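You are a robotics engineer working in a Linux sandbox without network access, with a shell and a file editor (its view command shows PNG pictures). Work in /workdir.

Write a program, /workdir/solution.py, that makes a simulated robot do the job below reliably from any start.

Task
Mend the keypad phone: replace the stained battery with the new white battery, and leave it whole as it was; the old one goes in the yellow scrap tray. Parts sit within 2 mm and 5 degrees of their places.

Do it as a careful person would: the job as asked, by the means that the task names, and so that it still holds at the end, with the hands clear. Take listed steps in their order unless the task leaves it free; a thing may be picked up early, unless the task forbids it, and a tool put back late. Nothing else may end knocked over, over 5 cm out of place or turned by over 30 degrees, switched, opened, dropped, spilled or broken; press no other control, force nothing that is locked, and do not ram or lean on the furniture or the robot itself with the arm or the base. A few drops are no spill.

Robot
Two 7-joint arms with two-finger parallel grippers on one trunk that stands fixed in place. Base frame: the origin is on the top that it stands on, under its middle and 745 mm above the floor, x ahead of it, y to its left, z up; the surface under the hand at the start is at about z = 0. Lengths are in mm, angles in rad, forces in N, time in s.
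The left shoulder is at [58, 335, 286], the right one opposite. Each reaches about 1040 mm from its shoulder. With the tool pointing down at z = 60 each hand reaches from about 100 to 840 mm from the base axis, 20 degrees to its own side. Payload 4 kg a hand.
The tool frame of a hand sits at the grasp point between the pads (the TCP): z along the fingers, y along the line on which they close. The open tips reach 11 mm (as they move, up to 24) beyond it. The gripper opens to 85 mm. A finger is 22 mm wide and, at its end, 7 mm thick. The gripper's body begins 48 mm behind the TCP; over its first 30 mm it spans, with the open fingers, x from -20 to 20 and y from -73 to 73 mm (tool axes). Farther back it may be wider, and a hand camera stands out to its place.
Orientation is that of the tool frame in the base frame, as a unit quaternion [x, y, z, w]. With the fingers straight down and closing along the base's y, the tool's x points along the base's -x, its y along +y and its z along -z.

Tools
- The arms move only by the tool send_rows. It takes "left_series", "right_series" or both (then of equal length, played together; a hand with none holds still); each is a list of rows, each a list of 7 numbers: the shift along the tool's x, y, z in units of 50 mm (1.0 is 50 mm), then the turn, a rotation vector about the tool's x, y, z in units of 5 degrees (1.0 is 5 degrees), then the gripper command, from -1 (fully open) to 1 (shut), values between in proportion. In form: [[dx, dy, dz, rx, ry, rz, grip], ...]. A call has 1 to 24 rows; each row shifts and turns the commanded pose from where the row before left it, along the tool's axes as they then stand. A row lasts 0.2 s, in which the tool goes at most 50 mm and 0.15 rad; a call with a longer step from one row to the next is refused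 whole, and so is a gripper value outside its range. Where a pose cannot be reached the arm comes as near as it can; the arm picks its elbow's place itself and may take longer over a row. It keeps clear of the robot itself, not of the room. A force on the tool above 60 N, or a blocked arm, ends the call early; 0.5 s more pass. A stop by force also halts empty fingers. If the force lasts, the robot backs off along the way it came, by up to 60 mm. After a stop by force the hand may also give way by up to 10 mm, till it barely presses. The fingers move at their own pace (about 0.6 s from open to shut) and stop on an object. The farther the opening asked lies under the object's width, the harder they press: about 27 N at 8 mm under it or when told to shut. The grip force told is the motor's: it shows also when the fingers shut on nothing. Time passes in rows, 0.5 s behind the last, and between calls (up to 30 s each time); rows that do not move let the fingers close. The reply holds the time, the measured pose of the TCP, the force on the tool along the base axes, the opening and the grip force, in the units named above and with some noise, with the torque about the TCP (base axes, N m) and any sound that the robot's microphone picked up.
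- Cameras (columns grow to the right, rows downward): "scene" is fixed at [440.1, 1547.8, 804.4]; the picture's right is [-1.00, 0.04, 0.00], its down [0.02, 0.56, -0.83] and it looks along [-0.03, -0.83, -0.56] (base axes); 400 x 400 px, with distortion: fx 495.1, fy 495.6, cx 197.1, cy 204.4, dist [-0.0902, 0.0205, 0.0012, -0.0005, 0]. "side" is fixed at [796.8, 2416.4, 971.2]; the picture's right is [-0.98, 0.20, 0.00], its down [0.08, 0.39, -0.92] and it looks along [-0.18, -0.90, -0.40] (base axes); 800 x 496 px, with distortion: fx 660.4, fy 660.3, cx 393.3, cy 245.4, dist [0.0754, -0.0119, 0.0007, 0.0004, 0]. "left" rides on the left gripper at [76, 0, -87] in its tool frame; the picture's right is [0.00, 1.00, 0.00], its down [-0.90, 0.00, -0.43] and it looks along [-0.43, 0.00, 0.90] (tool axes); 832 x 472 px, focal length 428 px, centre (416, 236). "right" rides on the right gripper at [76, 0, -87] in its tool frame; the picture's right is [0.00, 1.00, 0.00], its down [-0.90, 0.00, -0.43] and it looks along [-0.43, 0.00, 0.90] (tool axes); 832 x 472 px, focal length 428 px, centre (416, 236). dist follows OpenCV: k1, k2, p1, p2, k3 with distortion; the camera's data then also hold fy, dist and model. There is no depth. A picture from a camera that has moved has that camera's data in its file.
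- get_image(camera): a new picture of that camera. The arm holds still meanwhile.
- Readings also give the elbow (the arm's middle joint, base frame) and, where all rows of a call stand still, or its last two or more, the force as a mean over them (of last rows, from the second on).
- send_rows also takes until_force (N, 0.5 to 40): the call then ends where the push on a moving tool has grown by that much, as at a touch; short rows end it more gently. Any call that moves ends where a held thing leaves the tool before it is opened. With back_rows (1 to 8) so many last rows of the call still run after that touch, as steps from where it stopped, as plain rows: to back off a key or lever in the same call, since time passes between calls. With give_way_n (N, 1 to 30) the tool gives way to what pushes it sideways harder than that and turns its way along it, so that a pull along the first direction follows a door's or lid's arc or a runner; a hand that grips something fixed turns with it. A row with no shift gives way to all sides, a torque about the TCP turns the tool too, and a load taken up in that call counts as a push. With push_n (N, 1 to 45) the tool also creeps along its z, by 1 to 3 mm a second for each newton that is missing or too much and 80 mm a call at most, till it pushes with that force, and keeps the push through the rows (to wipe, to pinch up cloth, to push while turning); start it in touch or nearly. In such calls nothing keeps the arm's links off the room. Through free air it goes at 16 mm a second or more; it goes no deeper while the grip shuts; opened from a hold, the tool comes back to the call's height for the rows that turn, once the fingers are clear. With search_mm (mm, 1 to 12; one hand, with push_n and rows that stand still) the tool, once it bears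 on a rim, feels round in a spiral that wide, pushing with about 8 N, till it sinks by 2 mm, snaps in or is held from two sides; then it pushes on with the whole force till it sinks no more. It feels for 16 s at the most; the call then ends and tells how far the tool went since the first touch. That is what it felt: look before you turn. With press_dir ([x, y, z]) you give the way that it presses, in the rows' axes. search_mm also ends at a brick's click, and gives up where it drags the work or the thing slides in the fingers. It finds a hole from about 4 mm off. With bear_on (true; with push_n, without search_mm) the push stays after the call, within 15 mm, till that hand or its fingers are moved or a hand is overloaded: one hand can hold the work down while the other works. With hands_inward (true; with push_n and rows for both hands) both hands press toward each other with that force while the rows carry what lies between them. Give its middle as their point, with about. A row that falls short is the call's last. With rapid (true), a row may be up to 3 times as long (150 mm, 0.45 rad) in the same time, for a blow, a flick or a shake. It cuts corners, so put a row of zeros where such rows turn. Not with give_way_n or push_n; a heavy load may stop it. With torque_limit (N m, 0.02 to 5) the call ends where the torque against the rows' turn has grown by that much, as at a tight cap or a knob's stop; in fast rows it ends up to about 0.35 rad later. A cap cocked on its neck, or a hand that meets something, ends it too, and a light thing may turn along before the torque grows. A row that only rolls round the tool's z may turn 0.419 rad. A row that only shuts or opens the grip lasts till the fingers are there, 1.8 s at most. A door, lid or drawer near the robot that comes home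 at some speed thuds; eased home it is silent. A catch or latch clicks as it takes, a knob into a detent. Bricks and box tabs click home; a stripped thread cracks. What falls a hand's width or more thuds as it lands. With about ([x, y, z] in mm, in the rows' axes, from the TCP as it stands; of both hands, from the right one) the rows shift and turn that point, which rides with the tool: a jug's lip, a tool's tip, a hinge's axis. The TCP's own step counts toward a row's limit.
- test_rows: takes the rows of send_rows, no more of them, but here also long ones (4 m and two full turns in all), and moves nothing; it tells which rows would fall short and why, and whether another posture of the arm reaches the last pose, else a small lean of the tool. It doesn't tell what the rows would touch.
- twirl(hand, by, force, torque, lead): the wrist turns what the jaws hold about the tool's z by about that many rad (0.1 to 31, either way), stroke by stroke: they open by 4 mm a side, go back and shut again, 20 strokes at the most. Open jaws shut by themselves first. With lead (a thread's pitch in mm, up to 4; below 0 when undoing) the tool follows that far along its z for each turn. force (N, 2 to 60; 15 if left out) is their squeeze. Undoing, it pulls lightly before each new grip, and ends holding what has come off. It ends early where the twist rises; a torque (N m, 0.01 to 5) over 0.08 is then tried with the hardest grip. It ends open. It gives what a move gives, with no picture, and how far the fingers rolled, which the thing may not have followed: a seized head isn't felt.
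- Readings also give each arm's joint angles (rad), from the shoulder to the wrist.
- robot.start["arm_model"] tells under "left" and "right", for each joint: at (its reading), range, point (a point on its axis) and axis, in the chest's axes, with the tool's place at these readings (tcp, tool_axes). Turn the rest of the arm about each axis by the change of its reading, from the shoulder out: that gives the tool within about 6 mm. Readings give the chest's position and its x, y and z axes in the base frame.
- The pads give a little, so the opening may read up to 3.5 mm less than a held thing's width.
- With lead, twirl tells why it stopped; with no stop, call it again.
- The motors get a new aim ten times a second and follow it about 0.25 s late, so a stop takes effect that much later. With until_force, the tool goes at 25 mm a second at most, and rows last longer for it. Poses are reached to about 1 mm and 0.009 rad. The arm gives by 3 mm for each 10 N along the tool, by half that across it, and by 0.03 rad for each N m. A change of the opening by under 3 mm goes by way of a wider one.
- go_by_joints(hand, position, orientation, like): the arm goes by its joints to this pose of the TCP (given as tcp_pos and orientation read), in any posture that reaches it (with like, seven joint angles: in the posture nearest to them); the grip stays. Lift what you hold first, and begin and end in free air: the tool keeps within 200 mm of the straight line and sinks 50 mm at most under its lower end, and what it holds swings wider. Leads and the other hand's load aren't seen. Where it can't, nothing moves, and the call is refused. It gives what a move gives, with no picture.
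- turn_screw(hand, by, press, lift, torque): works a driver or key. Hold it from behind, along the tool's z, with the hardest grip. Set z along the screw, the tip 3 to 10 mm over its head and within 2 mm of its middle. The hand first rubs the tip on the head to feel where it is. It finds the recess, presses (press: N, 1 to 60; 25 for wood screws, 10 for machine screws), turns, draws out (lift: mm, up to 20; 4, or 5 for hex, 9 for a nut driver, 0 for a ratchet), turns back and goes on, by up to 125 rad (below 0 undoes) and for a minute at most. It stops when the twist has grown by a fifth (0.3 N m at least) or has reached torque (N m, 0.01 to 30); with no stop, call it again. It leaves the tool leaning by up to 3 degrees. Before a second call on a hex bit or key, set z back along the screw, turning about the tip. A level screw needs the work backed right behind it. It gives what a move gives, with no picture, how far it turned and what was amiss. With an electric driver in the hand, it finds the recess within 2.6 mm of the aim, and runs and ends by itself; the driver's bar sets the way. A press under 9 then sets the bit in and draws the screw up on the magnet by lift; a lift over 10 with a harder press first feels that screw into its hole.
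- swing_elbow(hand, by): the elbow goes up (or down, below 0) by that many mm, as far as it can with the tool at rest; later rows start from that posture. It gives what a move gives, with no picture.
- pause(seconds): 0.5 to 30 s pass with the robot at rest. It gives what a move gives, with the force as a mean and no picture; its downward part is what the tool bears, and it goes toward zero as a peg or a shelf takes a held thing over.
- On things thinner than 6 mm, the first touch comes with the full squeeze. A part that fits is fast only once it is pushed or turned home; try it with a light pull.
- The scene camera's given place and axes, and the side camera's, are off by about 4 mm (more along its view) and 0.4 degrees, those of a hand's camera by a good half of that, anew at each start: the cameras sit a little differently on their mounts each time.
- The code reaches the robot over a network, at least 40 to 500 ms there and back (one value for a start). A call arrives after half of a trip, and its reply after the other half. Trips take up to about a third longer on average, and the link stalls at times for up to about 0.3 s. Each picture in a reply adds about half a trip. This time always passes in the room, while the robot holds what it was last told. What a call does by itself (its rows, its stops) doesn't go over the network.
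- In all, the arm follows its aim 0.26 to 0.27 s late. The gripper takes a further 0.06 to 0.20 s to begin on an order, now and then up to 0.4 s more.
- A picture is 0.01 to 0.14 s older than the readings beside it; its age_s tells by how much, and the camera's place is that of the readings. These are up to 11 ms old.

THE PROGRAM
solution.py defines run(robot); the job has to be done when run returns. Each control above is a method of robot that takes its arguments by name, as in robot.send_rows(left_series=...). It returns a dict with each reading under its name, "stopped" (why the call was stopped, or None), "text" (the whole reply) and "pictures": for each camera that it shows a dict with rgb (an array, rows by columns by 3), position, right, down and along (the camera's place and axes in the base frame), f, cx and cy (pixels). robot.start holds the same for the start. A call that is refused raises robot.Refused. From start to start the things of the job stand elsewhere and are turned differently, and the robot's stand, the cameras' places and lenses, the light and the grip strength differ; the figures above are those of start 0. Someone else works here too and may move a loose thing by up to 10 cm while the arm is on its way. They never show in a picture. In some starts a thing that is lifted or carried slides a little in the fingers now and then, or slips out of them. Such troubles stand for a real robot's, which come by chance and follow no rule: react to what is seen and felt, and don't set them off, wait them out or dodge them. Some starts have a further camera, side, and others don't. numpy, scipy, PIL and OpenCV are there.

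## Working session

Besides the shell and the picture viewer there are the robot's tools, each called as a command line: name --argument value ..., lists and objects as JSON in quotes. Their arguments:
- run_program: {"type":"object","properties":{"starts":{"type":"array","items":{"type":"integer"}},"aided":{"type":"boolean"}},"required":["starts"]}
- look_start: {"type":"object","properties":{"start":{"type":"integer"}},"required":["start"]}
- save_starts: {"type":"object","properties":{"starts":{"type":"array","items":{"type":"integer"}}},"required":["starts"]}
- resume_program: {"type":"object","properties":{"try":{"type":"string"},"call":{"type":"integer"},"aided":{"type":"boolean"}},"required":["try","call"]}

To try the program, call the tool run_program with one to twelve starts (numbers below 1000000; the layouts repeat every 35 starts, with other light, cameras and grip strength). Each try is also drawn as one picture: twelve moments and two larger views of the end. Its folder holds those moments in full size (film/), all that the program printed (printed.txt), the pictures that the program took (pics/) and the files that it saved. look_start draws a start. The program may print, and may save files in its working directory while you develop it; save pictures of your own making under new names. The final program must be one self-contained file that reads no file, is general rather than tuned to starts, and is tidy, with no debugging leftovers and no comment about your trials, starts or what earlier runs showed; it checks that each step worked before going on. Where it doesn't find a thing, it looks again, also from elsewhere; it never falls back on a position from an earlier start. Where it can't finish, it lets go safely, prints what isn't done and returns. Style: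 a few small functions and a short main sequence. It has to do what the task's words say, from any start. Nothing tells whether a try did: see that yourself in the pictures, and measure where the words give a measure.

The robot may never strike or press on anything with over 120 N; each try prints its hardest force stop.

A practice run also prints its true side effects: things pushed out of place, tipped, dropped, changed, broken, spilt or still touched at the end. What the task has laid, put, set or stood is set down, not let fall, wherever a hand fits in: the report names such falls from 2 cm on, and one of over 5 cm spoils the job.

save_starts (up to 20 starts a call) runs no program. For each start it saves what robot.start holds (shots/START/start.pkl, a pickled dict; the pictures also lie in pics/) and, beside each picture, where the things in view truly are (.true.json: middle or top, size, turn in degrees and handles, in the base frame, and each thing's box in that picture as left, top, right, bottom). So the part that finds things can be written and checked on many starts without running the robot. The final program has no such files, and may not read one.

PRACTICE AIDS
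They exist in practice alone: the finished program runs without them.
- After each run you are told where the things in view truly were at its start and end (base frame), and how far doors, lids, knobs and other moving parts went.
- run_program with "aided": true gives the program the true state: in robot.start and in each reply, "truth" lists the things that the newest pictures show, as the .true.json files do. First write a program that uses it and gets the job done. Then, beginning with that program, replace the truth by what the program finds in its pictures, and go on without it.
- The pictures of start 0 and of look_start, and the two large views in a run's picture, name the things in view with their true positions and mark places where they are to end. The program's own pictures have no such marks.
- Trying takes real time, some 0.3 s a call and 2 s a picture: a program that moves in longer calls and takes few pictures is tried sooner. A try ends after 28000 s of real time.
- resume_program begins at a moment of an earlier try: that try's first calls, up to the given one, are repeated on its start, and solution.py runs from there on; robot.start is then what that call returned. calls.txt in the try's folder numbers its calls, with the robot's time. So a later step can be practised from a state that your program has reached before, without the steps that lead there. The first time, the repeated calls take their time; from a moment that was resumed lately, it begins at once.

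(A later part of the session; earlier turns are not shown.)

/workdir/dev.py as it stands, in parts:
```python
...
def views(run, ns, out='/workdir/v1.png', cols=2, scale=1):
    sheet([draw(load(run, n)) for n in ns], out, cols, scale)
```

run_program --starts '[1,2,3,9,11,14,15,16,17,18,19,20]' --aided true

```text
start 1: the program ran to its end; ended at 216 s after 119 calls; force stops 0; side effects: none; picture: runs/014_start1/film.png
truly, at the start (base frame, mm): white battery middle [773.0, -441.0, 16.0], turned 132.0 degrees; keypad phone middle [625.0, -428.0, 30.0], turned 135.0 degrees; red battery cover middle [625.0, -428.0, 35.0], turned 135.0 degrees; yellow scrap tray top [502.0, -290.0, 4.0], turned 135.0 degrees; battery leaflet middle [452.0, -606.0, 133.0], turned 119.0 degrees; scrap tray middle [502.0, -290.0, 14.0], turned 135.0 degrees; iron phone holder middle [625.0, -428.0, 15.0], turned 135.0 degrees
truly, at the end (base frame, mm): white battery middle [619.0, -422.0, 34.0], turned 135.0 degrees; keypad phone middle [625.0, -428.0, 30.0], turned 135.0 degrees; red battery cover middle [625.0, -428.0, 35.0], turned 135.0 degrees; stained battery middle [503.0, -291.0, 7.0], turned 135.0 degrees; yellow scrap tray top [502.0, -290.0, 4.0], turned 135.0 degrees; iron phone holder middle [625.0, -428.0, 15.0], turned 135.0 degrees; battery rest middle [773.0, -441.0, 7.0], turned 132.0 degrees; scrap tray middle [502.0, -290.0, 14.0], turned 135.0 degrees; battery leaflet middle [452.0, -606.0, 133.0], turned 119.0 degrees; small yellow plug middle [875.0, -736.0, 4.0], turned 135.0 degrees

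start 2: the program ran to its end; ended at 204 s after 141 calls; force stops 0; side effects: none; picture: runs/014_start2/film.png
truly, at the start (base frame, mm): white battery middle [637.0, 618.0, 16.0], turned -100.0 degrees; keypad phone middle [463.0, 520.0, 30.0], turned -135.0 degrees; red battery cover middle [463.0, 520.0, 35.0], turned -135.0 degrees; yellow scrap tray top [325.0, 396.0, 4.0], turned -135.0 degrees; iron phone holder middle [463.0, 520.0, 15.0], turned -135.0 degrees; scrap tray middle [325.0, 396.0, 14.0], turned -135.0 degrees; battery leaflet middle [686.0, 350.0, 133.0], turned -138.0 degrees; battery rest middle [637.0, 618.0, 7.0], turned -100.0 degrees
truly, at the end (base frame, mm): white battery middle [457.0, 514.0, 34.0], turned -135.0 degrees; keypad phone middle [463.0, 520.0, 30.0], turned -135.0 degrees; red battery cover middle [463.0, 520.0, 35.0], turned -135.0 degrees; stained battery middle [325.0, 397.0, 7.0], turned -135.0 degrees; yellow scrap tray top [325.0, 396.0, 4.0], turned -135.0 degrees; iron phone holder middle [463.0, 520.0, 15.0], turned -135.0 degrees; scrap tray middle [325.0, 396.0, 14.0], turned -135.0 degrees; battery rest middle [637.0, 618.0, 7.0], turned -100.0 degrees; battery leaflet middle [686.0, 350.0, 133.0], turned -138.0 degrees; small yellow plug middle [771.0, 769.0, 4.0], turned -135.0 degrees

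start 3: the program ran to its end; ended at 190 s after 137 calls; force stops 0; side effects: none; picture: runs/014_start3/film.png
truly, at the start (base frame, mm): white battery middle [443.0, 658.0, 16.0], turned -149.0 degrees; keypad phone middle [463.0, 520.0, 30.0], turned -135.0 degrees; red battery cover middle [463.0, 520.0, 35.0], turned -135.0 degrees; yellow scrap tray top [325.0, 396.0, 4.0], turned -135.0 degrees; iron phone holder middle [463.0, 520.0, 15.0], turned -135.0 degrees; scrap tray middle [325.0, 396.0, 14.0], turned -135.0 degrees; battery rest middle [443.0, 658.0, 7.0], turned -149.0 degrees; battery leaflet middle [709.0, 423.0, 133.0], turned -123.0 degrees
truly, at the end (base frame, mm): white battery middle [457.0, 513.0, 34.0], turned -135.0 degrees; keypad phone middle [463.0, 520.0, 30.0], turned -135.0 degrees; red battery cover middle [463.0, 520.0, 35.0], turned -135.0 degrees; stained battery middle [324.0, 395.0, 7.0], turned -135.0 degrees; yellow scrap tray top [325.0, 396.0, 4.0], turned -135.0 degrees; iron phone holder middle [463.0, 520.0, 15.0], turned -135.0 degrees; battery rest middle [443.0, 658.0, 7.0], turned -149.0 degrees; scrap tray middle [325.0, 396.0, 14.0], turned -135.0 degrees; battery leaflet middle [709.0, 423.0, 133.0], turned -123.0 degrees; small yellow plug middle [771.0, 769.0, 4.0], turned -135.0 degrees

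start 9: the program ran to its end; ended at 232 s after 138 calls; force stops 0; side effects: none; picture: runs/014_start9/film.png
truly, at the start (base frame, mm): white battery middle [479.0, 714.0, 16.0], turned -105.0 degrees; keypad phone middle [463.0, 520.0, 30.0], turned -135.0 degrees; red battery cover middle [463.0, 520.0, 35.0], turned -135.0 degrees; yellow scrap tray top [325.0, 396.0, 4.0], turned -135.0 degrees; iron phone holder middle [463.0, 520.0, 15.0], turned -135.0 degrees; battery rest middle [479.0, 714.0, 7.0], turned -105.0 degrees; scrap tray middle [325.0, 396.0, 14.0], turned -135.0 degrees; battery leaflet middle [706.0, 363.0, 133.0], turned -119.0 degrees; small yellow plug middle [771.0, 769.0, 4.0], turned -135.0 degrees
truly, at the end (base frame, mm): white battery middle [457.0, 513.0, 34.0], turned -135.0 degrees; keypad phone middle [463.0, 520.0, 30.0], turned -135.0 degrees; red battery cover middle [463.0, 520.0, 35.0], turned -135.0 degrees; stained battery middle [326.0, 397.0, 7.0], turned -135.0 degrees; yellow scrap tray top [325.0, 396.0, 4.0], turned -135.0 degrees; iron phone holder middle [463.0, 520.0, 15.0], turned -135.0 degrees; scrap tray middle [325.0, 396.0, 14.0], turned -135.0 degrees; battery rest middle [479.0, 714.0, 7.0], turned -105.0 degrees; battery leaflet middle [706.0, 363.0, 133.0], turned -119.0 degrees; small yellow plug middle [771.0, 769.0, 4.0], turned -135.0 degrees

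start 11: the program ran to its end; ended at 236 s after 139 calls; force stops 0; side effects: none; picture: runs/014_start11/film.png
truly, at the start (base frame, mm): white battery middle [434.0, 661.0, 16.0], turned -148.0 degrees; keypad phone middle [463.0, 520.0, 30.0], turned -135.0 degrees; red battery cover middle [463.0, 520.0, 35.0], turned -135.0 degrees; yellow scrap tray top [325.0, 396.0, 4.0], turned -135.0 degrees; iron phone holder middle [463.0, 520.0, 15.0], turned -135.0 degrees; battery rest middle [434.0, 661.0, 7.0], turned -148.0 degrees; scrap tray middle [325.0, 396.0, 14.0], turned -135.0 degrees; battery leaflet middle [702.0, 387.0, 133.0], turned -117.0 degrees
truly, at the end (base frame, mm): white battery middle [456.0, 514.0, 34.0], turned -135.0 degrees; keypad phone middle [463.0, 520.0, 30.0], turned -135.0 degrees; red battery cover middle [463.0, 520.0, 35.0], turned -135.0 degrees; stained battery middle [324.0, 396.0, 7.0], turned -135.0 degrees; yellow scrap tray top [325.0, 396.0, 4.0], turned -135.0 degrees; iron phone holder middle [463.0, 520.0, 15.0], turned -135.0 degrees; battery rest middle [434.0, 661.0, 7.0], turned -148.0 degrees; scrap tray middle [325.0, 396.0, 14.0], turned -135.0 degrees; battery leaflet middle [702.0, 387.0, 133.0], turned -117.0 degrees; small yellow plug middle [771.0, 769.0, 4.0], turned -135.0 degrees

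start 14: the program ran to its end; ended at 243 s after 139 calls; force stops 0; side effects: none; picture: runs/014_start14/film.png
truly, at the start (base frame, mm): white battery middle [606.0, 640.0, 16.0], turned -99.0 degrees; keypad phone middle [463.0, 520.0, 30.0], turned -135.0 degrees; red battery cover middle [463.0, 520.0, 35.0], turned -135.0 degrees; yellow scrap tray top [325.0, 396.0, 4.0], turned -135.0 degrees; iron phone holder middle [463.0, 520.0, 15.0], turned -135.0 degrees; battery leaflet middle [563.0, 353.0, 133.0], turned -137.0 degrees; battery rest middle [606.0, 640.0, 7.0], turned -99.0 degrees; scrap tray middle [325.0, 396.0, 14.0], turned -135.0 degrees
truly, at the end (base frame, mm): white battery middle [457.0, 514.0, 34.0], turned -136.0 degrees; keypad phone middle [463.0, 520.0, 30.0], turned -135.0 degrees; red battery cover middle [463.0, 520.0, 35.0], turned -135.0 degrees; stained battery middle [325.0, 398.0, 7.0], turned -135.0 degrees; yellow scrap tray top [325.0, 396.0, 4.0], turned -135.0 degrees; iron phone holder middle [463.0, 520.0, 15.0], turned -135.0 degrees; battery leaflet middle [563.0, 353.0, 133.0], turned -137.0 degrees; scrap tray middle [325.0, 396.0, 14.0], turned -135.0 degrees; battery rest middle [606.0, 640.0, 7.0], turned -99.0 degrees; small yellow plug middle [771.0, 769.0, 4.0], turned -135.0 degrees

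start 15: the program ran to its end; ended at 175 s after 114 calls; force stops 0; side effects: none; picture: runs/014_start15/film.png
truly, at the start (base frame, mm): white battery middle [577.0, 663.0, 16.0], turned -124.0 degrees; keypad phone middle [463.0, 520.0, 30.0], turned -135.0 degrees; red battery cover middle [463.0, 520.0, 35.0], turned -135.0 degrees; yellow scrap tray top [325.0, 396.0, 4.0], turned -135.0 degrees; iron phone holder middle [463.0, 520.0, 15.0], turned -135.0 degrees; battery rest middle [577.0, 663.0, 7.0], turned -124.0 degrees; scrap tray middle [325.0, 396.0, 14.0], turned -135.0 degrees; battery leaflet middle [705.0, 429.0, 133.0], turned -136.0 degrees
truly, at the end (base frame, mm): white battery middle [457.0, 513.0, 34.0], turned -135.0 degrees; keypad phone middle [463.0, 520.0, 30.0], turned -135.0 degrees; red battery cover middle [463.0, 520.0, 35.0], turned -135.0 degrees; stained battery middle [325.0, 396.0, 7.0], turned -135.0 degrees; yellow scrap tray top [325.0, 396.0, 4.0], turned -135.0 degrees; iron phone holder middle [463.0, 520.0, 15.0], turned -135.0 degrees; scrap tray middle [325.0, 396.0, 14.0], turned -135.0 degrees; battery rest middle [577.0, 663.0, 7.0], turned -124.0 degrees; battery leaflet middle [705.0, 429.0, 133.0], turned -136.0 degrees; small yellow plug middle [771.0, 769.0, 4.0], turned -135.0 degrees

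start 16: the program ran to its end; ended at 283 s after 171 calls; force stops 0; side effects: none; picture: runs/014_start16/film.png
truly, at the start (base frame, mm): white battery middle [613.0, 642.0, 16.0], turned -127.0 degrees; keypad phone middle [463.0, 520.0, 30.0], turned -135.0 degrees; red battery cover middle [463.0, 520.0, 35.0], turned -135.0 degrees; yellow scrap tray top [325.0, 396.0, 4.0], turned -135.0 degrees; iron phone holder middle [463.0, 520.0, 15.0], turned -135.0 degrees; scrap tray middle [325.0, 396.0, 14.0], turned -135.0 degrees; battery leaflet middle [656.0, 387.0, 133.0], turned -146.0 degrees; battery rest middle [613.0, 642.0, 7.0], turned -127.0 degrees
truly, at the end (base frame, mm): white battery middle [457.0, 513.0, 34.0], turned -135.0 degrees; keypad phone middle [463.0, 520.0, 30.0], turned -135.0 degrees; red battery cover middle [463.0, 520.0, 35.0], turned -135.0 degrees; stained battery middle [325.0, 398.0, 7.0], turned -135.0 degrees; yellow scrap tray top [325.0, 396.0, 4.0], turned -135.0 degrees; iron phone holder middle [463.0, 520.0, 15.0], turned -135.0 degrees; battery leaflet middle [656.0, 387.0, 133.0], turned -146.0 degrees; scrap tray middle [325.0, 396.0, 14.0], turned -135.0 degrees; battery rest middle [613.0, 642.0, 7.0], turned -127.0 degrees; small yellow plug middle [771.0, 769.0, 4.0], turned -135.0 degrees

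start 17: the program ran to its end; ended at 182 s after 113 calls; force stops 0; side effects: none; picture: runs/014_start17/film.png
truly, at the start (base frame, mm): white battery middle [560.0, 697.0, 16.0], turned -146.0 degrees; keypad phone middle [463.0, 520.0, 30.0], turned -135.0 degrees; red battery cover middle [463.0, 520.0, 35.0], turned -135.0 degrees; yellow scrap tray top [325.0, 396.0, 4.0], turned -135.0 degrees; iron phone holder middle [463.0, 520.0, 15.0], turned -135.0 degrees; battery rest middle [560.0, 697.0, 7.0], turned -146.0 degrees; scrap tray middle [325.0, 396.0, 14.0], turned -135.0 degrees; battery leaflet middle [593.0, 319.0, 133.0], turned -116.0 degrees
truly, at the end (base frame, mm): white battery middle [457.0, 513.0, 34.0], turned -135.0 degrees; keypad phone middle [463.0, 520.0, 30.0], turned -135.0 degrees; red battery cover middle [463.0, 520.0, 35.0], turned -135.0 degrees; stained battery middle [325.0, 397.0, 7.0], turned -135.0 degrees; yellow scrap tray top [325.0, 396.0, 4.0], turned -135.0 degrees; iron phone holder middle [463.0, 520.0, 15.0], turned -135.0 degrees; battery leaflet middle [593.0, 319.0, 133.0], turned -116.0 degrees; scrap tray middle [325.0, 396.0, 14.0], turned -135.0 degrees; battery rest middle [560.0, 697.0, 7.0], turned -146.0 degrees; small yellow plug middle [771.0, 769.0, 4.0], turned -135.0 degrees

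start 18: the program ran to its end; ended at 245 s after 181 calls; force stops 0; side effects: none; picture: runs/014_start18/film.png
truly, at the start (base frame, mm): white battery middle [617.0, 650.0, 16.0], turned -164.0 degrees; keypad phone middle [463.0, 520.0, 30.0], turned -135.0 degrees; red battery cover middle [463.0, 520.0, 35.0], turned -135.0 degrees; yellow scrap tray top [325.0, 396.0, 4.0], turned -135.0 degrees; iron phone holder middle [463.0, 520.0, 15.0], turned -135.0 degrees; battery leaflet middle [668.0, 380.0, 133.0], turned -122.0 degrees; battery rest middle [617.0, 650.0, 7.0], turned -164.0 degrees; scrap tray middle [325.0, 396.0, 14.0], turned -135.0 degrees
truly, at the end (base frame, mm): white battery middle [457.0, 514.0, 34.0], turned -135.0 degrees; keypad phone middle [463.0, 520.0, 30.0], turned -135.0 degrees; red battery cover middle [463.0, 520.0, 35.0], turned -135.0 degrees; stained battery middle [324.0, 396.0, 7.0], turned -135.0 degrees; yellow scrap tray top [325.0, 396.0, 4.0], turned -135.0 degrees; iron phone holder middle [463.0, 520.0, 15.0], turned -135.0 degrees; scrap tray middle [325.0, 396.0, 14.0], turned -135.0 degrees; battery leaflet middle [668.0, 380.0, 133.0], turned -122.0 degrees; battery rest middle [617.0, 650.0, 7.0], turned -164.0 degrees; small yellow plug middle [771.0, 769.0, 4.0], turned -135.0 degrees

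start 19: the program ran to its end; ended at 252 s after 141 calls; force stops 0; side effects: none; picture: runs/014_start19/film.png
truly, at the start (base frame, mm): white battery middle [553.0, 712.0, 16.0], turned -113.0 degrees; keypad phone middle [463.0, 520.0, 30.0], turned -135.0 degrees; red battery cover middle [463.0, 520.0, 35.0], turned -135.0 degrees; yellow scrap tray top [325.0, 396.0, 4.0], turned -135.0 degrees; battery leaflet middle [620.0, 416.0, 133.0], turned -137.0 degrees; iron phone holder middle [463.0, 520.0, 15.0], turned -135.0 degrees; battery rest middle [553.0, 712.0, 7.0], turned -113.0 degrees; scrap tray middle [325.0, 396.0, 14.0], turned -135.0 degrees
truly, at the end (base frame, mm): white battery middle [457.0, 514.0, 34.0], turned -135.0 degrees; keypad phone middle [463.0, 520.0, 30.0], turned -135.0 degrees; red battery cover middle [463.0, 520.0, 35.0], turned -135.0 degrees; stained battery middle [325.0, 396.0, 7.0], turned -135.0 degrees; yellow scrap tray top [325.0, 396.0, 4.0], turned -135.0 degrees; iron phone holder middle [463.0, 520.0, 15.0], turned -135.0 degrees; battery leaflet middle [620.0, 416.0, 133.0], turned -137.0 degrees; scrap tray middle [325.0, 396.0, 14.0], turned -135.0 degrees; battery rest middle [553.0, 712.0, 7.0], turned -113.0 degrees; small yellow plug middle [771.0, 769.0, 4.0], turned -135.0 degrees

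start 20: the program ran to its end; ended at 277 s after 190 calls; force stops 0; side effects: none; picture: runs/014_start20/film.png
truly, at the start (base frame, mm): white battery middle [466.0, 668.0, 16.0], turned -122.0 degrees; keypad phone middle [463.0, 520.0, 30.0], turned -135.0 degrees; red battery cover middle [463.0, 520.0, 35.0], turned -135.0 degrees; yellow scrap tray top [325.0, 396.0, 4.0], turned -135.0 degrees; iron phone holder middle [463.0, 520.0, 15.0], turned -135.0 degrees; battery rest middle [466.0, 668.0, 7.0], turned -122.0 degrees; battery leaflet middle [653.0, 372.0, 133.0], turned -134.0 degrees; scrap tray middle [325.0, 396.0, 14.0], turned -135.0 degrees
truly, at the end (base frame, mm): white battery middle [448.0, 612.0, 6.0], turned -151.0 degrees; keypad phone middle [463.0, 520.0, 30.0], turned -135.0 degrees; red battery cover middle [345.0, 575.0, 4.0], turned -135.0 degrees; stained battery middle [326.0, 397.0, 7.0], turned -135.0 degrees; yellow scrap tray top [325.0, 396.0, 4.0], turned -135.0 degrees; battery rest middle [466.0, 668.0, 7.0], turned -122.0 degrees; iron phone holder middle [463.0, 520.0, 15.0], turned -135.0 degrees; scrap tray middle [325.0, 396.0, 14.0], turned -135.0 degrees; battery leaflet middle [653.0, 372.0, 133.0], turned -134.0 degrees; small yellow plug middle [771.0, 769.0, 4.0], turned -135.0 degrees; yellow lead middle [700.0, 877.0, 2.0]; large yellow plug middle [808.0, 806.0, 5.0], turned -135.0 degrees
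stopped: could not pick up the white battery; not done: fit the white battery, snap the cover on
```

```bash
cd /workdir; python3 scan.py 014; grep -v FIT runs/014_start20/log.txt | sed -n '70,200p' | cut -c1-200
```

```text
1 | | | 77:in-w 82:in-w 87:in-w | 109:in-c | [119]
2 | 40:LOST 43:AGAIN | | 99:in-w | 113:AGAIN 125:TOUCH-pick 131:in-c | [141]
3 | | | 77:in-w(slid [-3.3, 0.6, 3.5, -0.0, -12.1, 0.2]) 85:NOTSEATED 86:AGAIN 105:in-w | 127:in-c | [137]
9 | | | 79:in-w(slid [-2.9, 0.1, 3.3, 0.0, -10.1, -0.3]) 87:NOTSEATED 88:AGAIN 107:in-w | 128:in-c | [138]
11 | | | 80:in-w(slid [-2.2, 0.0, 2.5, 0.0, -7.5, -0.0]) 88:NOTSEATED 89:AGAIN 108:in-w | 129:in-c | [139]
14 | | | 79:in-w(slid [-2.9, 0.6, 2.8, -0.0, -7.2, 0.3]) 87:NOTSEATED 88:AGAIN 106:in-w | 129:in-c | [139]
15 | | | 83:in-w | 104:in-c | [114]
16 | | | 80:in-w(slid [-2.7, 0.6, 2.8, -0.0, -11.2, 0.2]) 88:NOTSEATED 89:AGAIN 108:in-w(slid [-4.5, 0.0, 5.0, 0.0, -14.9, -0.3]) 116:NOTSEATED 117:AGAIN 135:in-w | 156:in-c 161:in-c | [171]
17 | | | 82:in-w | 103:in-c | [113]
18 | | | 77:LOST 78:NOTSEATED 79:AGAIN 102:in-w(slid [10.7, 0.2, -5.5, -0.2, -17.1, 0.5]) 105:in-w 108:in-w 111:in-w(slid [-10.8, 0.1, 4.1, 0.0, 19.9, -0.8]) | 134:AGAIN 134:LOST 149:AGAIN 171:in-c | [181]
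19 | | | 83:in-w(slid [-3.7, 1.0, 3.8, -0.1, -12.3, 0.9]) 91:NOTSEATED 92:AGAIN 110:in-w | 131:in-c | [141]
20 | | | 83:LOST 84:NOTSEATED 85:AGAIN 100:TOUCH-pick 101:TOUCH-pick 103:AGAIN 115:TOUCH-pick 116:TOUCH-pick 118:AGAIN 130:TOUCH-pick 131:TOUCH-pick 133:AGAIN 145:TOUCH-pick 146:TOUCH-pick 148:AGAIN 160:TOUCH-pick 161:TOUCH-pick 163:AGAIN 175:TOUCH-pick 176:TOUCH-pick 178:AGAIN 183:stopped: could not pick up the white battery; not done: fit the white battery, snap the co [190]
  66 t116.7 let_go<set_down<scrap_old n3 324.8 396.0 69.4 0.1 -0.4 44.8 f 1 gap 45.9 
  67 LOOK locate<scrap_old 
  68 LOOK locate<scrap_old 
done: put the stained battery in the tray
  69 t118.8 open_to<pick n1 324.9 395.9 69.2 0.1 -0.4 44.8 f 1 gap 48.2 
  70 t119.7 travel<close_in<pick n1 324.9 396.7 88.5 -0.0 -0.4 44.8 f 1 gap 48.2 
  71 t122.2 travel<close_in<pick n9 467.4 667.8 87.8 -0.0 0.4 57.7 f 1 gap 48.2 
  72 LOOK close_in<pick 
  73 t125.0 feel<close_in<pick n9 465.9 668.0 51.9 0.0 0.3 57.7 f 1 gap 48.2 
  74 LOOK close_in<pick 
  75 t127.2 feel<close_in<pick n6 466.8 667.3 38.1 0.0 0.3 57.7 f 1 gap 48.2 
  76 t128.1 feel<settle<close_in<pick n1 465.8 667.6 38.5 -0.0 -0.3 58.2 f 1 gap 48.2 
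  77 t129.0 feel<settle<close_in<pick n1 466.8 667.4 37.3 0.1 -0.3 58.2 f 0 gap 48.2 
  78 t129.9 feel<settle<close_in<pick n1 466.1 668.2 37.2 0.0 0.0 57.9 f 1 gap 48.2 
  79 LOOK close_in<pick 
  80 t131.6 open_to<pick n1 466.9 668.1 37.6 0.0 0.0 57.8 f 1 gap 34.2 
  81 t133.0 feel<pick n4 466.6 668.6 45.2 0.0 0.0 57.8 f 0 gap 34.2 
  82 t134.3 pick n3 464.7 668.2 72.7 0.0 0.0 57.8 f 1 gap 34.2 
  83 t136.0 travel<bring<insert<fit_new n8 462.6 592.8 73.0 -0.2 -0.2 51.3 f 2 gap 21.8 ['stopped in row 6 (left hand): the held thing left the tool; the commanded pose is now the measured one']
  84 LOOK is_seated<fit_new 
     SEATED white battery False [456.06 514.20 37.56 0.00 0.00 43.79]
  85 t137.5 travel<find<find_again n2 462.5 592.0 132.2 -0.2 -0.2 51.4 f 0 gap 21.8 
  86 t138.9 travel<find<find_again n3 462.1 593.4 133.7 -0.3 -19.9 51.5 f 1 gap 21.8 
  87 LOOK find<find_again 
  88 t140.6 travel<find<find_again n3 462.9 591.8 204.0 0.1 -20.0 51.4 f 1 gap 21.8 
  89 t141.4 travel<find<find_again n1 462.8 592.0 203.6 0.1 -20.0 51.4 f 1 gap 21.8 
  90 LOOK find<find_again 
  91 t147.7 travel<find<find_again n3 460.1 594.0 272.8 0.1 -20.0 51.4 f 0 gap 21.8 
  92 t148.5 travel<find<find_again n1 460.0 594.7 273.1 0.1 -20.0 51.4 f 0 gap 21.8 
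  93 LOOK find<find_again 
  94 t152.4 open_to<pick n1 460.0 594.7 273.0 0.1 -20.0 51.4 f 1 gap 48.1 
  95 t154.3 travel<close_in<pick n6 447.6 614.7 273.3 0.0 -0.4 29.9 f 1 gap 48.1 
  96 t156.2 travel<close_in<pick n6 445.9 618.2 77.0 0.0 0.1 29.5 f 1 gap 48.1 
  97 LOOK close_in<pick 
  98 t158.9 feel<close_in<pick n8 446.8 611.4 42.2 2.9 -5.8 29.5 f 1 gap 48.1 
  99 LOOK close_in<pick 
  100 t161.2 feel<close_in<pick n6 446.2 612.2 31.6 3.0 -5.6 29.3 f 1 gap 48.1 ['stopped in row 6 TOUCH']
  101 t162.7 feel<settle<close_in<pick n3 446.3 612.0 31.7 3.0 -5.6 29.3 f 2 gap 48.1 ['stopped in row 3 TOUCH']
  102 t163.7 pick n2 447.0 611.9 47.2 3.0 -5.6 29.3 f 1 gap 48.1 
  103 t165.0 travel<find<find_again<pick n2 446.7 613.3 108.5 3.0 -5.6 29.3 f 1 gap 48.1 
  104 t166.1 travel<find<find_again<pick n2 446.2 613.0 107.9 0.1 -19.9 29.0 f 1 gap 48.1 
  105 LOOK find<find_again<pick 
  106 t167.6 travel<find<find_again<pick n2 444.7 613.3 178.1 0.1 -20.0 29.1 f 1 gap 48.1 
  107 t168.5 travel<find<find_again<pick n1 444.5 613.3 177.7 0.0 -20.0 29.2 f 1 gap 48.1 
  108 LOOK find<find_again<pick 
  109 t171.4 open_to<pick n1 444.5 613.3 177.7 0.0 -20.0 29.2 f 1 gap 48.1 
  110 t172.6 travel<close_in<pick n2 444.1 607.6 177.9 1.9 -5.1 29.4 f 1 gap 48.1 
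  111 t173.9 travel<close_in<pick n3 442.3 608.5 78.0 2.0 -5.0 29.4 f 2 gap 48.1 
  112 LOOK close_in<pick 
  113 t176.8 feel<close_in<pick n9 447.2 609.7 40.6 2.6 -5.1 28.9 f 0 gap 48.1 
  114 LOOK close_in<pick 
  115 t179.0 feel<close_in<pick n6 445.9 609.7 35.6 2.9 -5.6 28.7 f 1 gap 48.1 ['stopped in row 6 TOUCH']
  116 t180.4 feel<settle<close_in<pick n6 446.4 609.6 35.7 2.9 -5.6 29.3 f 2 gap 48.1 ['stopped in row 3 TOUCH']
  117 t181.4 pick n2 446.9 609.2 49.8 2.9 -5.6 29.3 f 1 gap 48.1 
  118 t182.7 travel<find<find_again<pick n2 445.7 610.0 111.7 3.2 -5.7 29.3 f 1 gap 48.1 
  119 t183.8 travel<find<find_again<pick n2 446.0 611.0 110.6 0.4 -20.0 29.3 f 1 gap 48.1 
  120 LOOK find<find_again<pick 
  121 t185.2 travel<find<find_again<pick n2 445.3 613.5 182.0 0.2 -20.2 29.3 f 1 gap 48.1 
  122 t186.1 travel<find<find_again<pick n1 445.2 613.4 182.0 0.4 -20.1 29.2 f 2 gap 48.1 
  123 LOOK find<find_again<pick 
  124 t189.7 open_to<pick n1 445.2 613.4 181.9 0.4 -20.1 29.2 f 1 gap 42.5 
  125 t191.0 travel<close_in<pick n3 447.5 612.8 181.0 0.2 -0.2 29.8 f 1 gap 42.5 
  126 t192.5 travel<close_in<pick n4 448.1 613.4 73.0 0.1 0.1 29.8 f 1 gap 42.5 
  127 LOOK close_in<pick 
  128 t195.2 feel<close_in<pick n8 445.5 610.0 40.4 3.0 -5.4 28.8 f 1 gap 42.5 
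  129 LOOK close_in<pick 
  130 t197.6 feel<close_in<pick n6 447.0 610.4 31.7 2.9 -5.3 29.4 f 1 gap 42.5 ['stopped in row 6 TOUCH']
  131 t199.0 feel<settle<close_in<pick n3 446.8 610.4 31.8 3.2 -5.8 29.4 f 1 gap 42.5 ['stopped in row 3 TOUCH']
  132 t200.2 pick n2 448.2 610.3 45.9 3.3 -5.9 29.3 f 1 gap 42.5 
  133 t201.3 travel<find<find_again<pick n2 447.6 611.1 107.5 3.2 -5.8 29.3 f 1 gap 42.5 
  134 t202.4 travel<find<find_again<pick n2 448.4 610.6 107.8 -0.1 -19.9 29.3 f 1 gap 42.5 
  135 LOOK find<find_again<pick 
  136 t204.2 travel<find<find_again<pick n3 449.1 608.9 176.2 -0.2 -19.9 29.3 f 1 gap 42.5 
  137 t205.1 travel<find<find_again<pick n1 449.0 609.0 175.8 -0.2 -19.9 29.3 f 1 gap 42.5 
  138 LOOK find<find_again<pick 
  139 t208.2 open_to<pick n1 449.2 609.1 176.8 -0.2 -19.9 29.3 f 1 gap 48.4 
  140 t209.3 travel<close_in<pick n2 445.5 607.2 176.0 2.0 -5.1 29.3 f 1 gap 48.4 
  141 t210.6 travel<close_in<pick n3 444.4 605.1 77.2 2.1 -5.1 29.3 f 1 gap 48.4 
  142 LOOK close_in<pick 
  143 t213.5 feel<close_in<pick n9 447.4 609.8 41.9 3.0 -5.4 28.7 f 1 gap 48.4 
  144 LOOK close_in<pick 
  145 t215.7 feel<close_in<pick n6 446.3 609.1 35.6 3.0 -5.4 29.2 f 1 gap 48.4 ['stopped in row 5 TOUCH']
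  146 t217.0 feel<settle<close_in<pick n6 446.4 610.0 35.6 2.9 -5.7 29.0 f 2 gap 48.4 ['stopped in row 4 TOUCH']
  147 t218.1 pick n2 446.5 609.5 49.4 3.0 -5.8 29.1 f 1 gap 48.4 
  148 t219.2 travel<find<find_again<pick n2 446.2 609.4 109.2 3.0 -5.8 29.1 f 1 gap 48.4 
  149 t220.4 travel<find<find_again<pick n2 446.7 609.9 109.3 0.1 -19.9 29.0 f 1 gap 48.4 
  150 LOOK find<find_again<pick 
  151 t222.2 travel<find<find_again<pick n3 446.7 608.5 180.1 -0.1 -20.0 29.1 f 1 gap 48.4 
  152 t223.1 travel<find<find_again<pick n1 446.6 608.5 179.7 0.1 -20.0 29.1 f 1 gap 48.4 
  153 LOOK find<find_again<pick 
  154 t226.0 open_to<pick n1 446.6 608.5 179.8 0.1 -20.0 29.1 f 1 gap 48.4 
  155 t227.1 travel<close_in<pick n2 444.5 606.7 180.2 2.4 -5.0 29.4 f 1 gap 48.4 
  156 t228.4 travel<close_in<pick n3 446.3 607.2 76.4 2.4 -4.9 29.6 f 1 gap 48.4 
  157 LOOK close_in<pick 
  158 t231.1 feel<close_in<pick n8 447.2 608.6 39.4 3.2 -5.2 29.6 f 1 gap 48.4 
  159 LOOK close_in<pick 
  160 t233.0 feel<close_in<pick n6 447.0 610.0 35.8 3.1 -5.2 29.5 f 1 gap 48.4 ['stopped in row 5 TOUCH']
  161 t234.6 feel<settle<close_in<pick n6 447.3 609.9 35.6 2.7 -5.6 29.0 f 1 gap 48.4 ['stopped in row 4 TOUCH']
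  162 t235.7 pick n2 446.8 609.4 50.7 2.8 -5.5 29.1 f 1 gap 48.4 
  163 t236.8 travel<find<find_again<pick n2 443.9 608.5 110.0 2.8 -5.6 29.1 f 0 gap 48.4 
  164 t238.0 travel<find<find_again<pick n2 446.4 609.0 110.7 0.4 -20.2 28.8 f 1 gap 48.4 
  165 LOOK find<find_again<pick 
  166 t239.7 travel<find<find_again<pick n3 445.6 612.1 179.0 0.3 -20.2 28.8 f 1 gap 48.4 
  167 t240.6 travel<find<find_again<pick n1 445.7 612.1 178.5 0.3 -20.2 28.8 f 1 gap 48.4 
  168 LOOK find<find_again<pick 
  169 t243.6 open_to<pick n1 445.7 612.1 178.5 0.3 -20.2 28.8 f 1 gap 42.3 
  170 t244.9 travel<close_in<pick n3 446.1 612.3 179.9 0.2 -0.2 29.8 f 1 gap 42.3 
  171 t246.4 travel<close_in<pick n4 449.6 613.7 73.5 0.2 -0.1 29.9 f 1 gap 42.3 
  172 LOOK close_in<pick 
  173 t249.1 feel<close_in<pick n8 446.2 610.8 42.1 3.2 -5.5 29.6 f 1 gap 42.3 
  174 LOOK close_in<pick 
  175 t251.3 feel<close_in<pick n6 446.2 610.3 32.0 3.1 -5.3 29.5 f 2 gap 42.3 ['stopped in row 6 TOUCH']
  176 t252.9 feel<settle<close_in<pick n4 446.0 610.7 31.6 2.7 -5.7 29.1 f 1 gap 42.3 ['stopped in row 4 TOUCH']
  177 t254.1 pick n2 444.9 609.6 46.4 2.7 -5.7 29.0 f 1 gap 42.3 
  178 t255.4 travel<find<find_again<pick n2 447.3 610.0 107.7 2.6 -5.8 29.1 f 1 gap 42.3 
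  179 t256.5 travel<find<find_again<pick n2 446.6 610.4 107.1 0.7 -20.2 28.8 f 1 gap 42.3 
  180 LOOK find<find_again<pick 
  181 t258.2 travel<find<find_again<pick n3 443.7 610.1 178.4 0.2 -20.4 29.0 f 0 gap 42.3 
  182 t259.1 travel<find<find_again<pick n1 443.5 610.1 177.9 0.2 -20.3 29.0 f 1 gap 42.3 
  183 LOOK find<find_again<pick 
stopped: could not pick up the white battery; not done: fit the white battery, snap the cover on
  184 t266.7 feel<set_down<withdraw n24 445.3 610.1 70.9 0.2 -20.3 29.0 f 0 gap 42.3 
  185 t269.2 feel<set_down<withdraw n9 446.8 610.1 33.3 0.2 -20.3 29.0 f 1 gap 42.3 
  186 t270.8 feel<set_down<withdraw n11 446.5 609.9 31.3 0.2 -20.4 29.0 f 1 gap 42.3 ['stopped in row 5 TOUCH']
  187 t271.9 open_to<let_go<set_down<withdraw n1 445.8 609.5 31.7 0.3 -20.4 29.1 f 3 gap 58.9 
  188 t273.2 let_go<set_down<withdraw n3 445.7 609.3 70.3 0.2 -20.4 29.0 f 0 gap 58.3 
  189 t275.4 withdraw n4 448.3 607.4 175.7 0.2 -20.3 29.0 f 1 gap 58.3 
  190 t276.7 open_to<withdraw n1 448.3 607.4 175.7 0.2 -20.3 29.0 f 1 gap 85.3 
```

View /workdir/runs/014_start20/film.png

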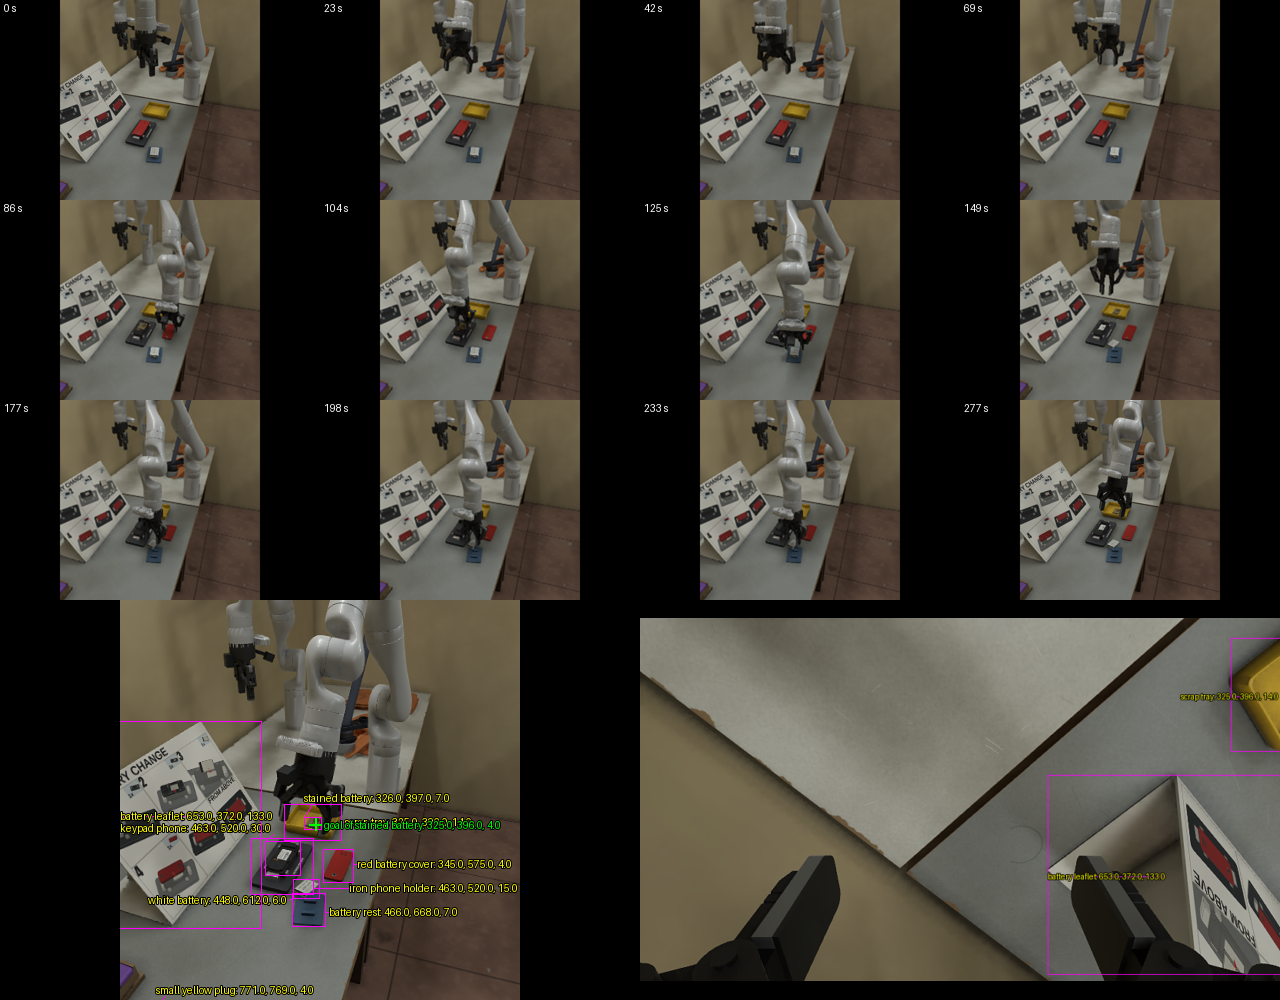

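```bash
cd /workdir && python3 -c "
from dev import *
views('014_start20',[93,97,99,114],'v1.png')
"; grep -B32 -A1 INHAND runs/014_start9/log.txt | head -80 | cut -c1-170
```

```text
  74 LOOK close_in<pick 
     FIT white battery [74] free4 match 1.00 [478.88 713.60 18.25 0.00 0.00 75.36] TRUE [479.0, 714.0, 16.0] -105.0 0
  75 t140.5 open_to<pick n1 478.6 714.2 37.1 -0.2 -0.3 75.3 f 1 gap 34.1 
  76 t142.1 feel<pick n4 479.3 714.7 44.1 -0.2 -0.3 75.3 f 1 gap 34.1 
  77 t143.6 pick n3 479.2 713.9 70.8 -0.2 -0.3 75.3 f 1 gap 34.1 
  78 t146.6 travel<bring<insert<fit_new n11 455.1 513.3 72.7 -0.2 -0.3 45.0 f 1 gap 34.1 
  79 LOOK insert<fit_new 
     FIT white battery [79] free5 match 0.92 [453.27 510.78 51.31 -0.01 10.04 45.26] TRUE [455.0, 513.0, 51.0] -135.0 0
     FIT white battery [79] free5 match 0.53 [451.86 509.40 55.77 -0.05 -4.92 45.47] TRUE [455.0, 513.0, 51.0] -135.0 0
     FIT white battery [79] free5 match 0.61 [461.52 518.81 55.00 -0.02 0.25 45.24] TRUE [455.0, 513.0, 51.0] -135.0 0
     FIT white battery [79] free5 match 0.29 [446.76 504.37 53.90 0.04 2.99 46.16] TRUE [455.0, 513.0, 51.0] -135.0 0
     FIT white battery [79] free5 match 0.68 [463.06 520.22 55.15 0.00 1.27 45.78] TRUE [455.0, 513.0, 51.0] -135.0 0
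     FIT white battery [79] free5 match 0.70 [455.48 512.79 54.44 -0.04 0.07 45.02] TRUE [455.0, 513.0, 51.0] -135.0 0
     FIT white battery [79] free5 match 0.59 [451.26 508.72 56.40 -0.07 -8.00 45.32] TRUE [455.0, 513.0, 51.0] -135.0 0
     FIT white battery [79] free5 match 0.48 [456.12 513.51 52.10 -0.05 -11.23 45.03] TRUE [455.0, 513.0, 51.0] -135.0 0
     FIT white battery [79] free5 match 0.59 [450.56 507.23 58.09 0.38 -14.17 43.18] TRUE [455.0, 513.0, 51.0] -135.0 0
     FIT white battery [79] free5 match 0.59 [463.37 520.65 54.21 -0.06 -5.05 45.43] TRUE [455.0, 513.0, 51.0] -135.0 0
     FIT white battery [79] free5 match 0.92 [453.28 510.79 51.32 0.00 10.02 45.26] TRUE [455.0, 513.0, 51.0] -135.0 0
     FIT white battery [79] free5 match 0.85 [453.11 510.55 50.87 0.00 10.47 45.19] TRUE [455.0, 513.0, 51.0] -135.0 0
     FIT white battery [79] free5 match 0.64 [461.72 519.08 59.53 -0.05 22.53 45.00] TRUE [455.0, 513.0, 51.0] -135.0 0
     FIT white battery [79] free5 match 0.35 [452.58 509.34 48.84 110.63 84.51 156.58] TRUE [455.0, 513.0, 51.0] -135.0 0
     FIT white battery [79] free5 match 0.59 [462.96 520.16 55.62 0.02 3.94 45.62] TRUE [455.0, 513.0, 51.0] -135.0 0
     FIT white battery [79] free5 match 0.30 [456.64 515.03 59.67 -0.17 -21.45 45.55] TRUE [455.0, 513.0, 51.0] -135.0 0
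     FIT white battery [79] free5 match 0.47 [453.35 510.44 59.16 0.07 -15.01 44.61] TRUE [455.0, 513.0, 51.0] -135.0 0
     FIT white battery [79] free5 match 0.50 [456.72 514.00 51.00 -0.14 -16.93 45.38] TRUE [455.0, 513.0, 51.0] -135.0 0
     FIT white battery [79] free5 match 0.51 [449.47 506.50 57.83 0.18 -15.99 44.22] TRUE [455.0, 513.0, 51.0] -135.0 0
     FIT white battery [79] free5 match 0.68 [462.17 519.56 53.17 -0.02 -10.64 45.00] TRUE [455.0, 513.0, 51.0] -135.0 0
     FIT white battery [79] free5 match 0.92 [453.26 510.77 51.29 0.03 10.05 45.23] TRUE [455.0, 513.0, 51.0] -135.0 0
     FIT white battery [79] free5 match 0.66 [455.53 512.89 54.50 -0.00 -0.38 45.00] TRUE [455.0, 513.0, 51.0] -135.0 0
     FIT white battery [79] free5 match 0.64 [461.72 519.08 59.53 -0.04 22.51 44.99] TRUE [455.0, 513.0, 51.0] -135.0 0
     FIT white battery [79] free5 match 0.34 [452.72 508.19 60.46 1.94 36.36 48.25] TRUE [455.0, 513.0, 51.0] -135.0 0
     FIT white battery [79] free5 match 0.68 [463.04 520.13 58.18 0.20 20.61 45.66] TRUE [455.0, 513.0, 51.0] -135.0 0
     INHAND white battery [-3.18 0.39 21.38 0.23 -10.32 -0.28] was [-0.31 0.29 18.09 0.21 -0.27 0.03]
     FIT holder [79] free3 match 1.00 [462.81 519.31 13.62 0.00 0.00 45.04] TRUE [463.0, 520.0, 15.0] -135.0 0
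--
     FIT white battery [102] free4 match 0.67 [458.16 514.01 39.22 0.00 0.00 45.00] TRUE [459.0, 515.0, 37.0] -135.0 6
     FIT white battery [102] free6 match 1.00 [459.01 514.80 39.99 0.13 -6.20 44.85] TRUE [459.0, 515.0, 37.0] -135.0 6
  103 t181.2 open_to<pick n1 457.5 514.0 58.2 -0.3 -6.7 44.9 f 1 gap 33.9 
  104 t182.8 feel<pick n4 457.8 513.8 65.3 -0.3 -6.7 44.9 f 1 gap 33.9 
  105 t183.8 pick n1 457.4 514.6 71.3 -0.3 -6.7 44.9 f 1 gap 33.9 
  106 t184.9 travel<bring<insert<fit_new n1 456.4 513.2 71.1 0.3 -0.1 45.4 f 0 gap 33.9 
  107 LOOK insert<fit_new 
     FIT white battery [107] free5 match 0.84 [456.42 513.01 52.76 0.13 -0.56 45.43] TRUE [456.0, 513.0, 49.0] -135.0 1
     FIT white battery [107] free5 match 0.59 [452.27 508.78 52.45 0.13 0.62 45.27] TRUE [456.0, 513.0, 49.0] -135.0 1
     FIT white battery [107] free5 match 0.42 [462.41 519.83 53.62 -0.02 2.75 40.67] TRUE [456.0, 513.0, 49.0] -135.0 1
     FIT white battery [107] free5 match 0.61 [451.37 507.95 53.86 0.05 -4.99 45.39] TRUE [456.0, 513.0, 49.0] -135.0 1
     FIT white battery [107] free5 match 0.72 [463.61 520.06 52.93 0.14 0.94 45.84] TRUE [456.0, 513.0, 49.0] -135.0 1
     FIT white battery [107] free5 match 0.84 [456.42 513.01 52.75 0.13 -0.56 45.43] TRUE [456.0, 513.0, 49.0] -135.0 1
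     FIT white battery [107] free5 match 0.61 [451.38 507.97 53.86 0.12 -4.94 45.50] TRUE [456.0, 513.0, 49.0] -135.0 1
     FIT white battery [107] free5 match 0.43 [457.35 513.76 50.03 0.03 -13.50 45.60] TRUE [456.0, 513.0, 49.0] -135.0 1
     FIT white battery [107] free5 match 0.63 [449.78 506.18 54.75 0.20 -11.30 44.92] TRUE [456.0, 513.0, 49.0] -135.0 1
     FIT white battery [107] free5 match 0.71 [463.74 520.20 52.47 0.15 -1.82 45.83] TRUE [456.0, 513.0, 49.0] -135.0 1
     FIT white battery [107] free5 match 0.81 [453.70 510.38 49.17 0.20 14.43 45.72] TRUE [456.0, 513.0, 49.0] -135.0 1
     FIT white battery [107] free5 match 0.81 [453.70 510.38 49.17 0.20 14.43 45.71] TRUE [456.0, 513.0, 49.0] -135.0 1
     FIT white battery [107] free5 match 0.56 [462.74 518.53 55.90 0.67 14.96 47.77] TRUE [456.0, 513.0, 49.0] -135.0 1
     FIT white battery [107] free5 match 0.36 [451.52 507.56 53.55 -0.36 -4.94 43.58] TRUE [456.0, 513.0, 49.0] -135.0 1
     FIT white battery [107] free5 match 0.73 [463.60 520.05 52.93 0.17 1.15 45.82] TRUE [456.0, 513.0, 49.0] -135.0 1
     FIT white battery [107] free5 match 0.30 [458.20 515.60 60.47 -0.51 -23.95 47.05] TRUE [456.0, 513.0, 49.0] -135.0 1
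     FIT white battery [107] free5 match 0.58 [453.59 511.48 56.86 -0.60 -14.43 48.31] TRUE [456.0, 513.0, 49.0] -135.0 1
     FIT white battery [107] free5 match 0.52 [457.36 513.87 49.64 0.12 -14.74 45.42] TRUE [456.0, 513.0, 49.0] -135.0 1
     FIT white battery [107] free5 match 0.62 [451.35 509.45 58.05 -1.39 -21.76 49.62] TRUE [456.0, 513.0, 49.0] -135.0 1
     FIT white battery [107] free5 match 0.72 [462.93 519.49 51.12 0.16 -10.14 45.28] TRUE [456.0, 513.0, 49.0] -135.0 1
     FIT white battery [107] free5 match 0.81 [453.74 510.41 49.24 0.22 14.36 45.67] TRUE [456.0, 513.0, 49.0] -135.0 1
     FIT white battery [107] free5 match 0.62 [456.49 512.88 53.21 0.25 1.18 45.49] TRUE [456.0, 513.0, 49.0] -135.0 1
     FIT white battery [107] free5 match 0.59 [463.64 519.82 55.90 0.38 20.07 46.22] TRUE [456.0, 513.0, 49.0] -135.0 1
     FIT white battery [107] free5 match 0.37 [453.21 507.55 61.24 0.70 22.67 47.42] TRUE [456.0, 513.0, 49.0] -135.0 1
     FIT white battery [107] free5 match 0.59 [463.65 519.82 55.91 0.41 19.99 46.24] TRUE [456.0, 513.0, 49.0] -135.0 1
     INHAND white battery [-0.16 0.25 18.34 -0.18 0.42 -0.04] was [-0.34 0.32 17.89 -0.18 0.09 0.06]
     FIT holder [107] free3 match 1.00 [463.05 519.32 13.62 0.00 0.00 45.01] TRUE [463.0, 520.0, 15.0] -135.0 0
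  108 t187.5 feel<insert<fit_new n3 456.2 513.5 64.8 -0.2 0.2 44.9 f 0 gap 33.9 
  109 t188.7 feel<insert<fit_new n2 457.8 513.0 62.8 0.3 0.6 44.8 f 1 gap 33.9 
  110 t191.7 feel<insert<fit_new n10 457.2 513.8 55.9 0.2 0.5 44.9 f 1 gap 33.9 ['stopped in row 10 TOUCH']
  111 t194.3 feel<insert<fit_new n8 457.2 513.5 55.7 0.3 0.1 45.0 f 2 gap 33.9 ['stopped in row 8 TOUCH']
  112 t195.5 feel<set_down<insert<fit_new n6 457.2 513.6 55.7 0.4 -0.0 45.1 f 2 gap 33.9 ['stopped in row 2 TOUCH']
  113 t197.0 open_to<let_go<set_down<insert<fit_new n1 457.2 513.6 55.7 0.4 -0.0 45.1 f 1 gap 46.2 
  114 t198.4 let_go<set_down<insert<fit_new n3 457.4 513.4 95.2 0.4 -0.0 45.1 f 1 gap 46.2 
  115 LOOK is_seated<fit_new 
     FIT holder [115] free3 match 1.00 [462.72 519.52 13.62 0.00 0.00 45.03] TRUE [463.0, 520.0, 15.0] -135.0 0
     FIT white battery [115] free4 match 1.00 [456.82 513.08 37.26 0.00 0.00 45.09] TRUE [457.0, 513.0, 34.0] -135.0 0
     SEATED white battery True [456.45 513.08 37.34 0.00 0.00 45.02]
```

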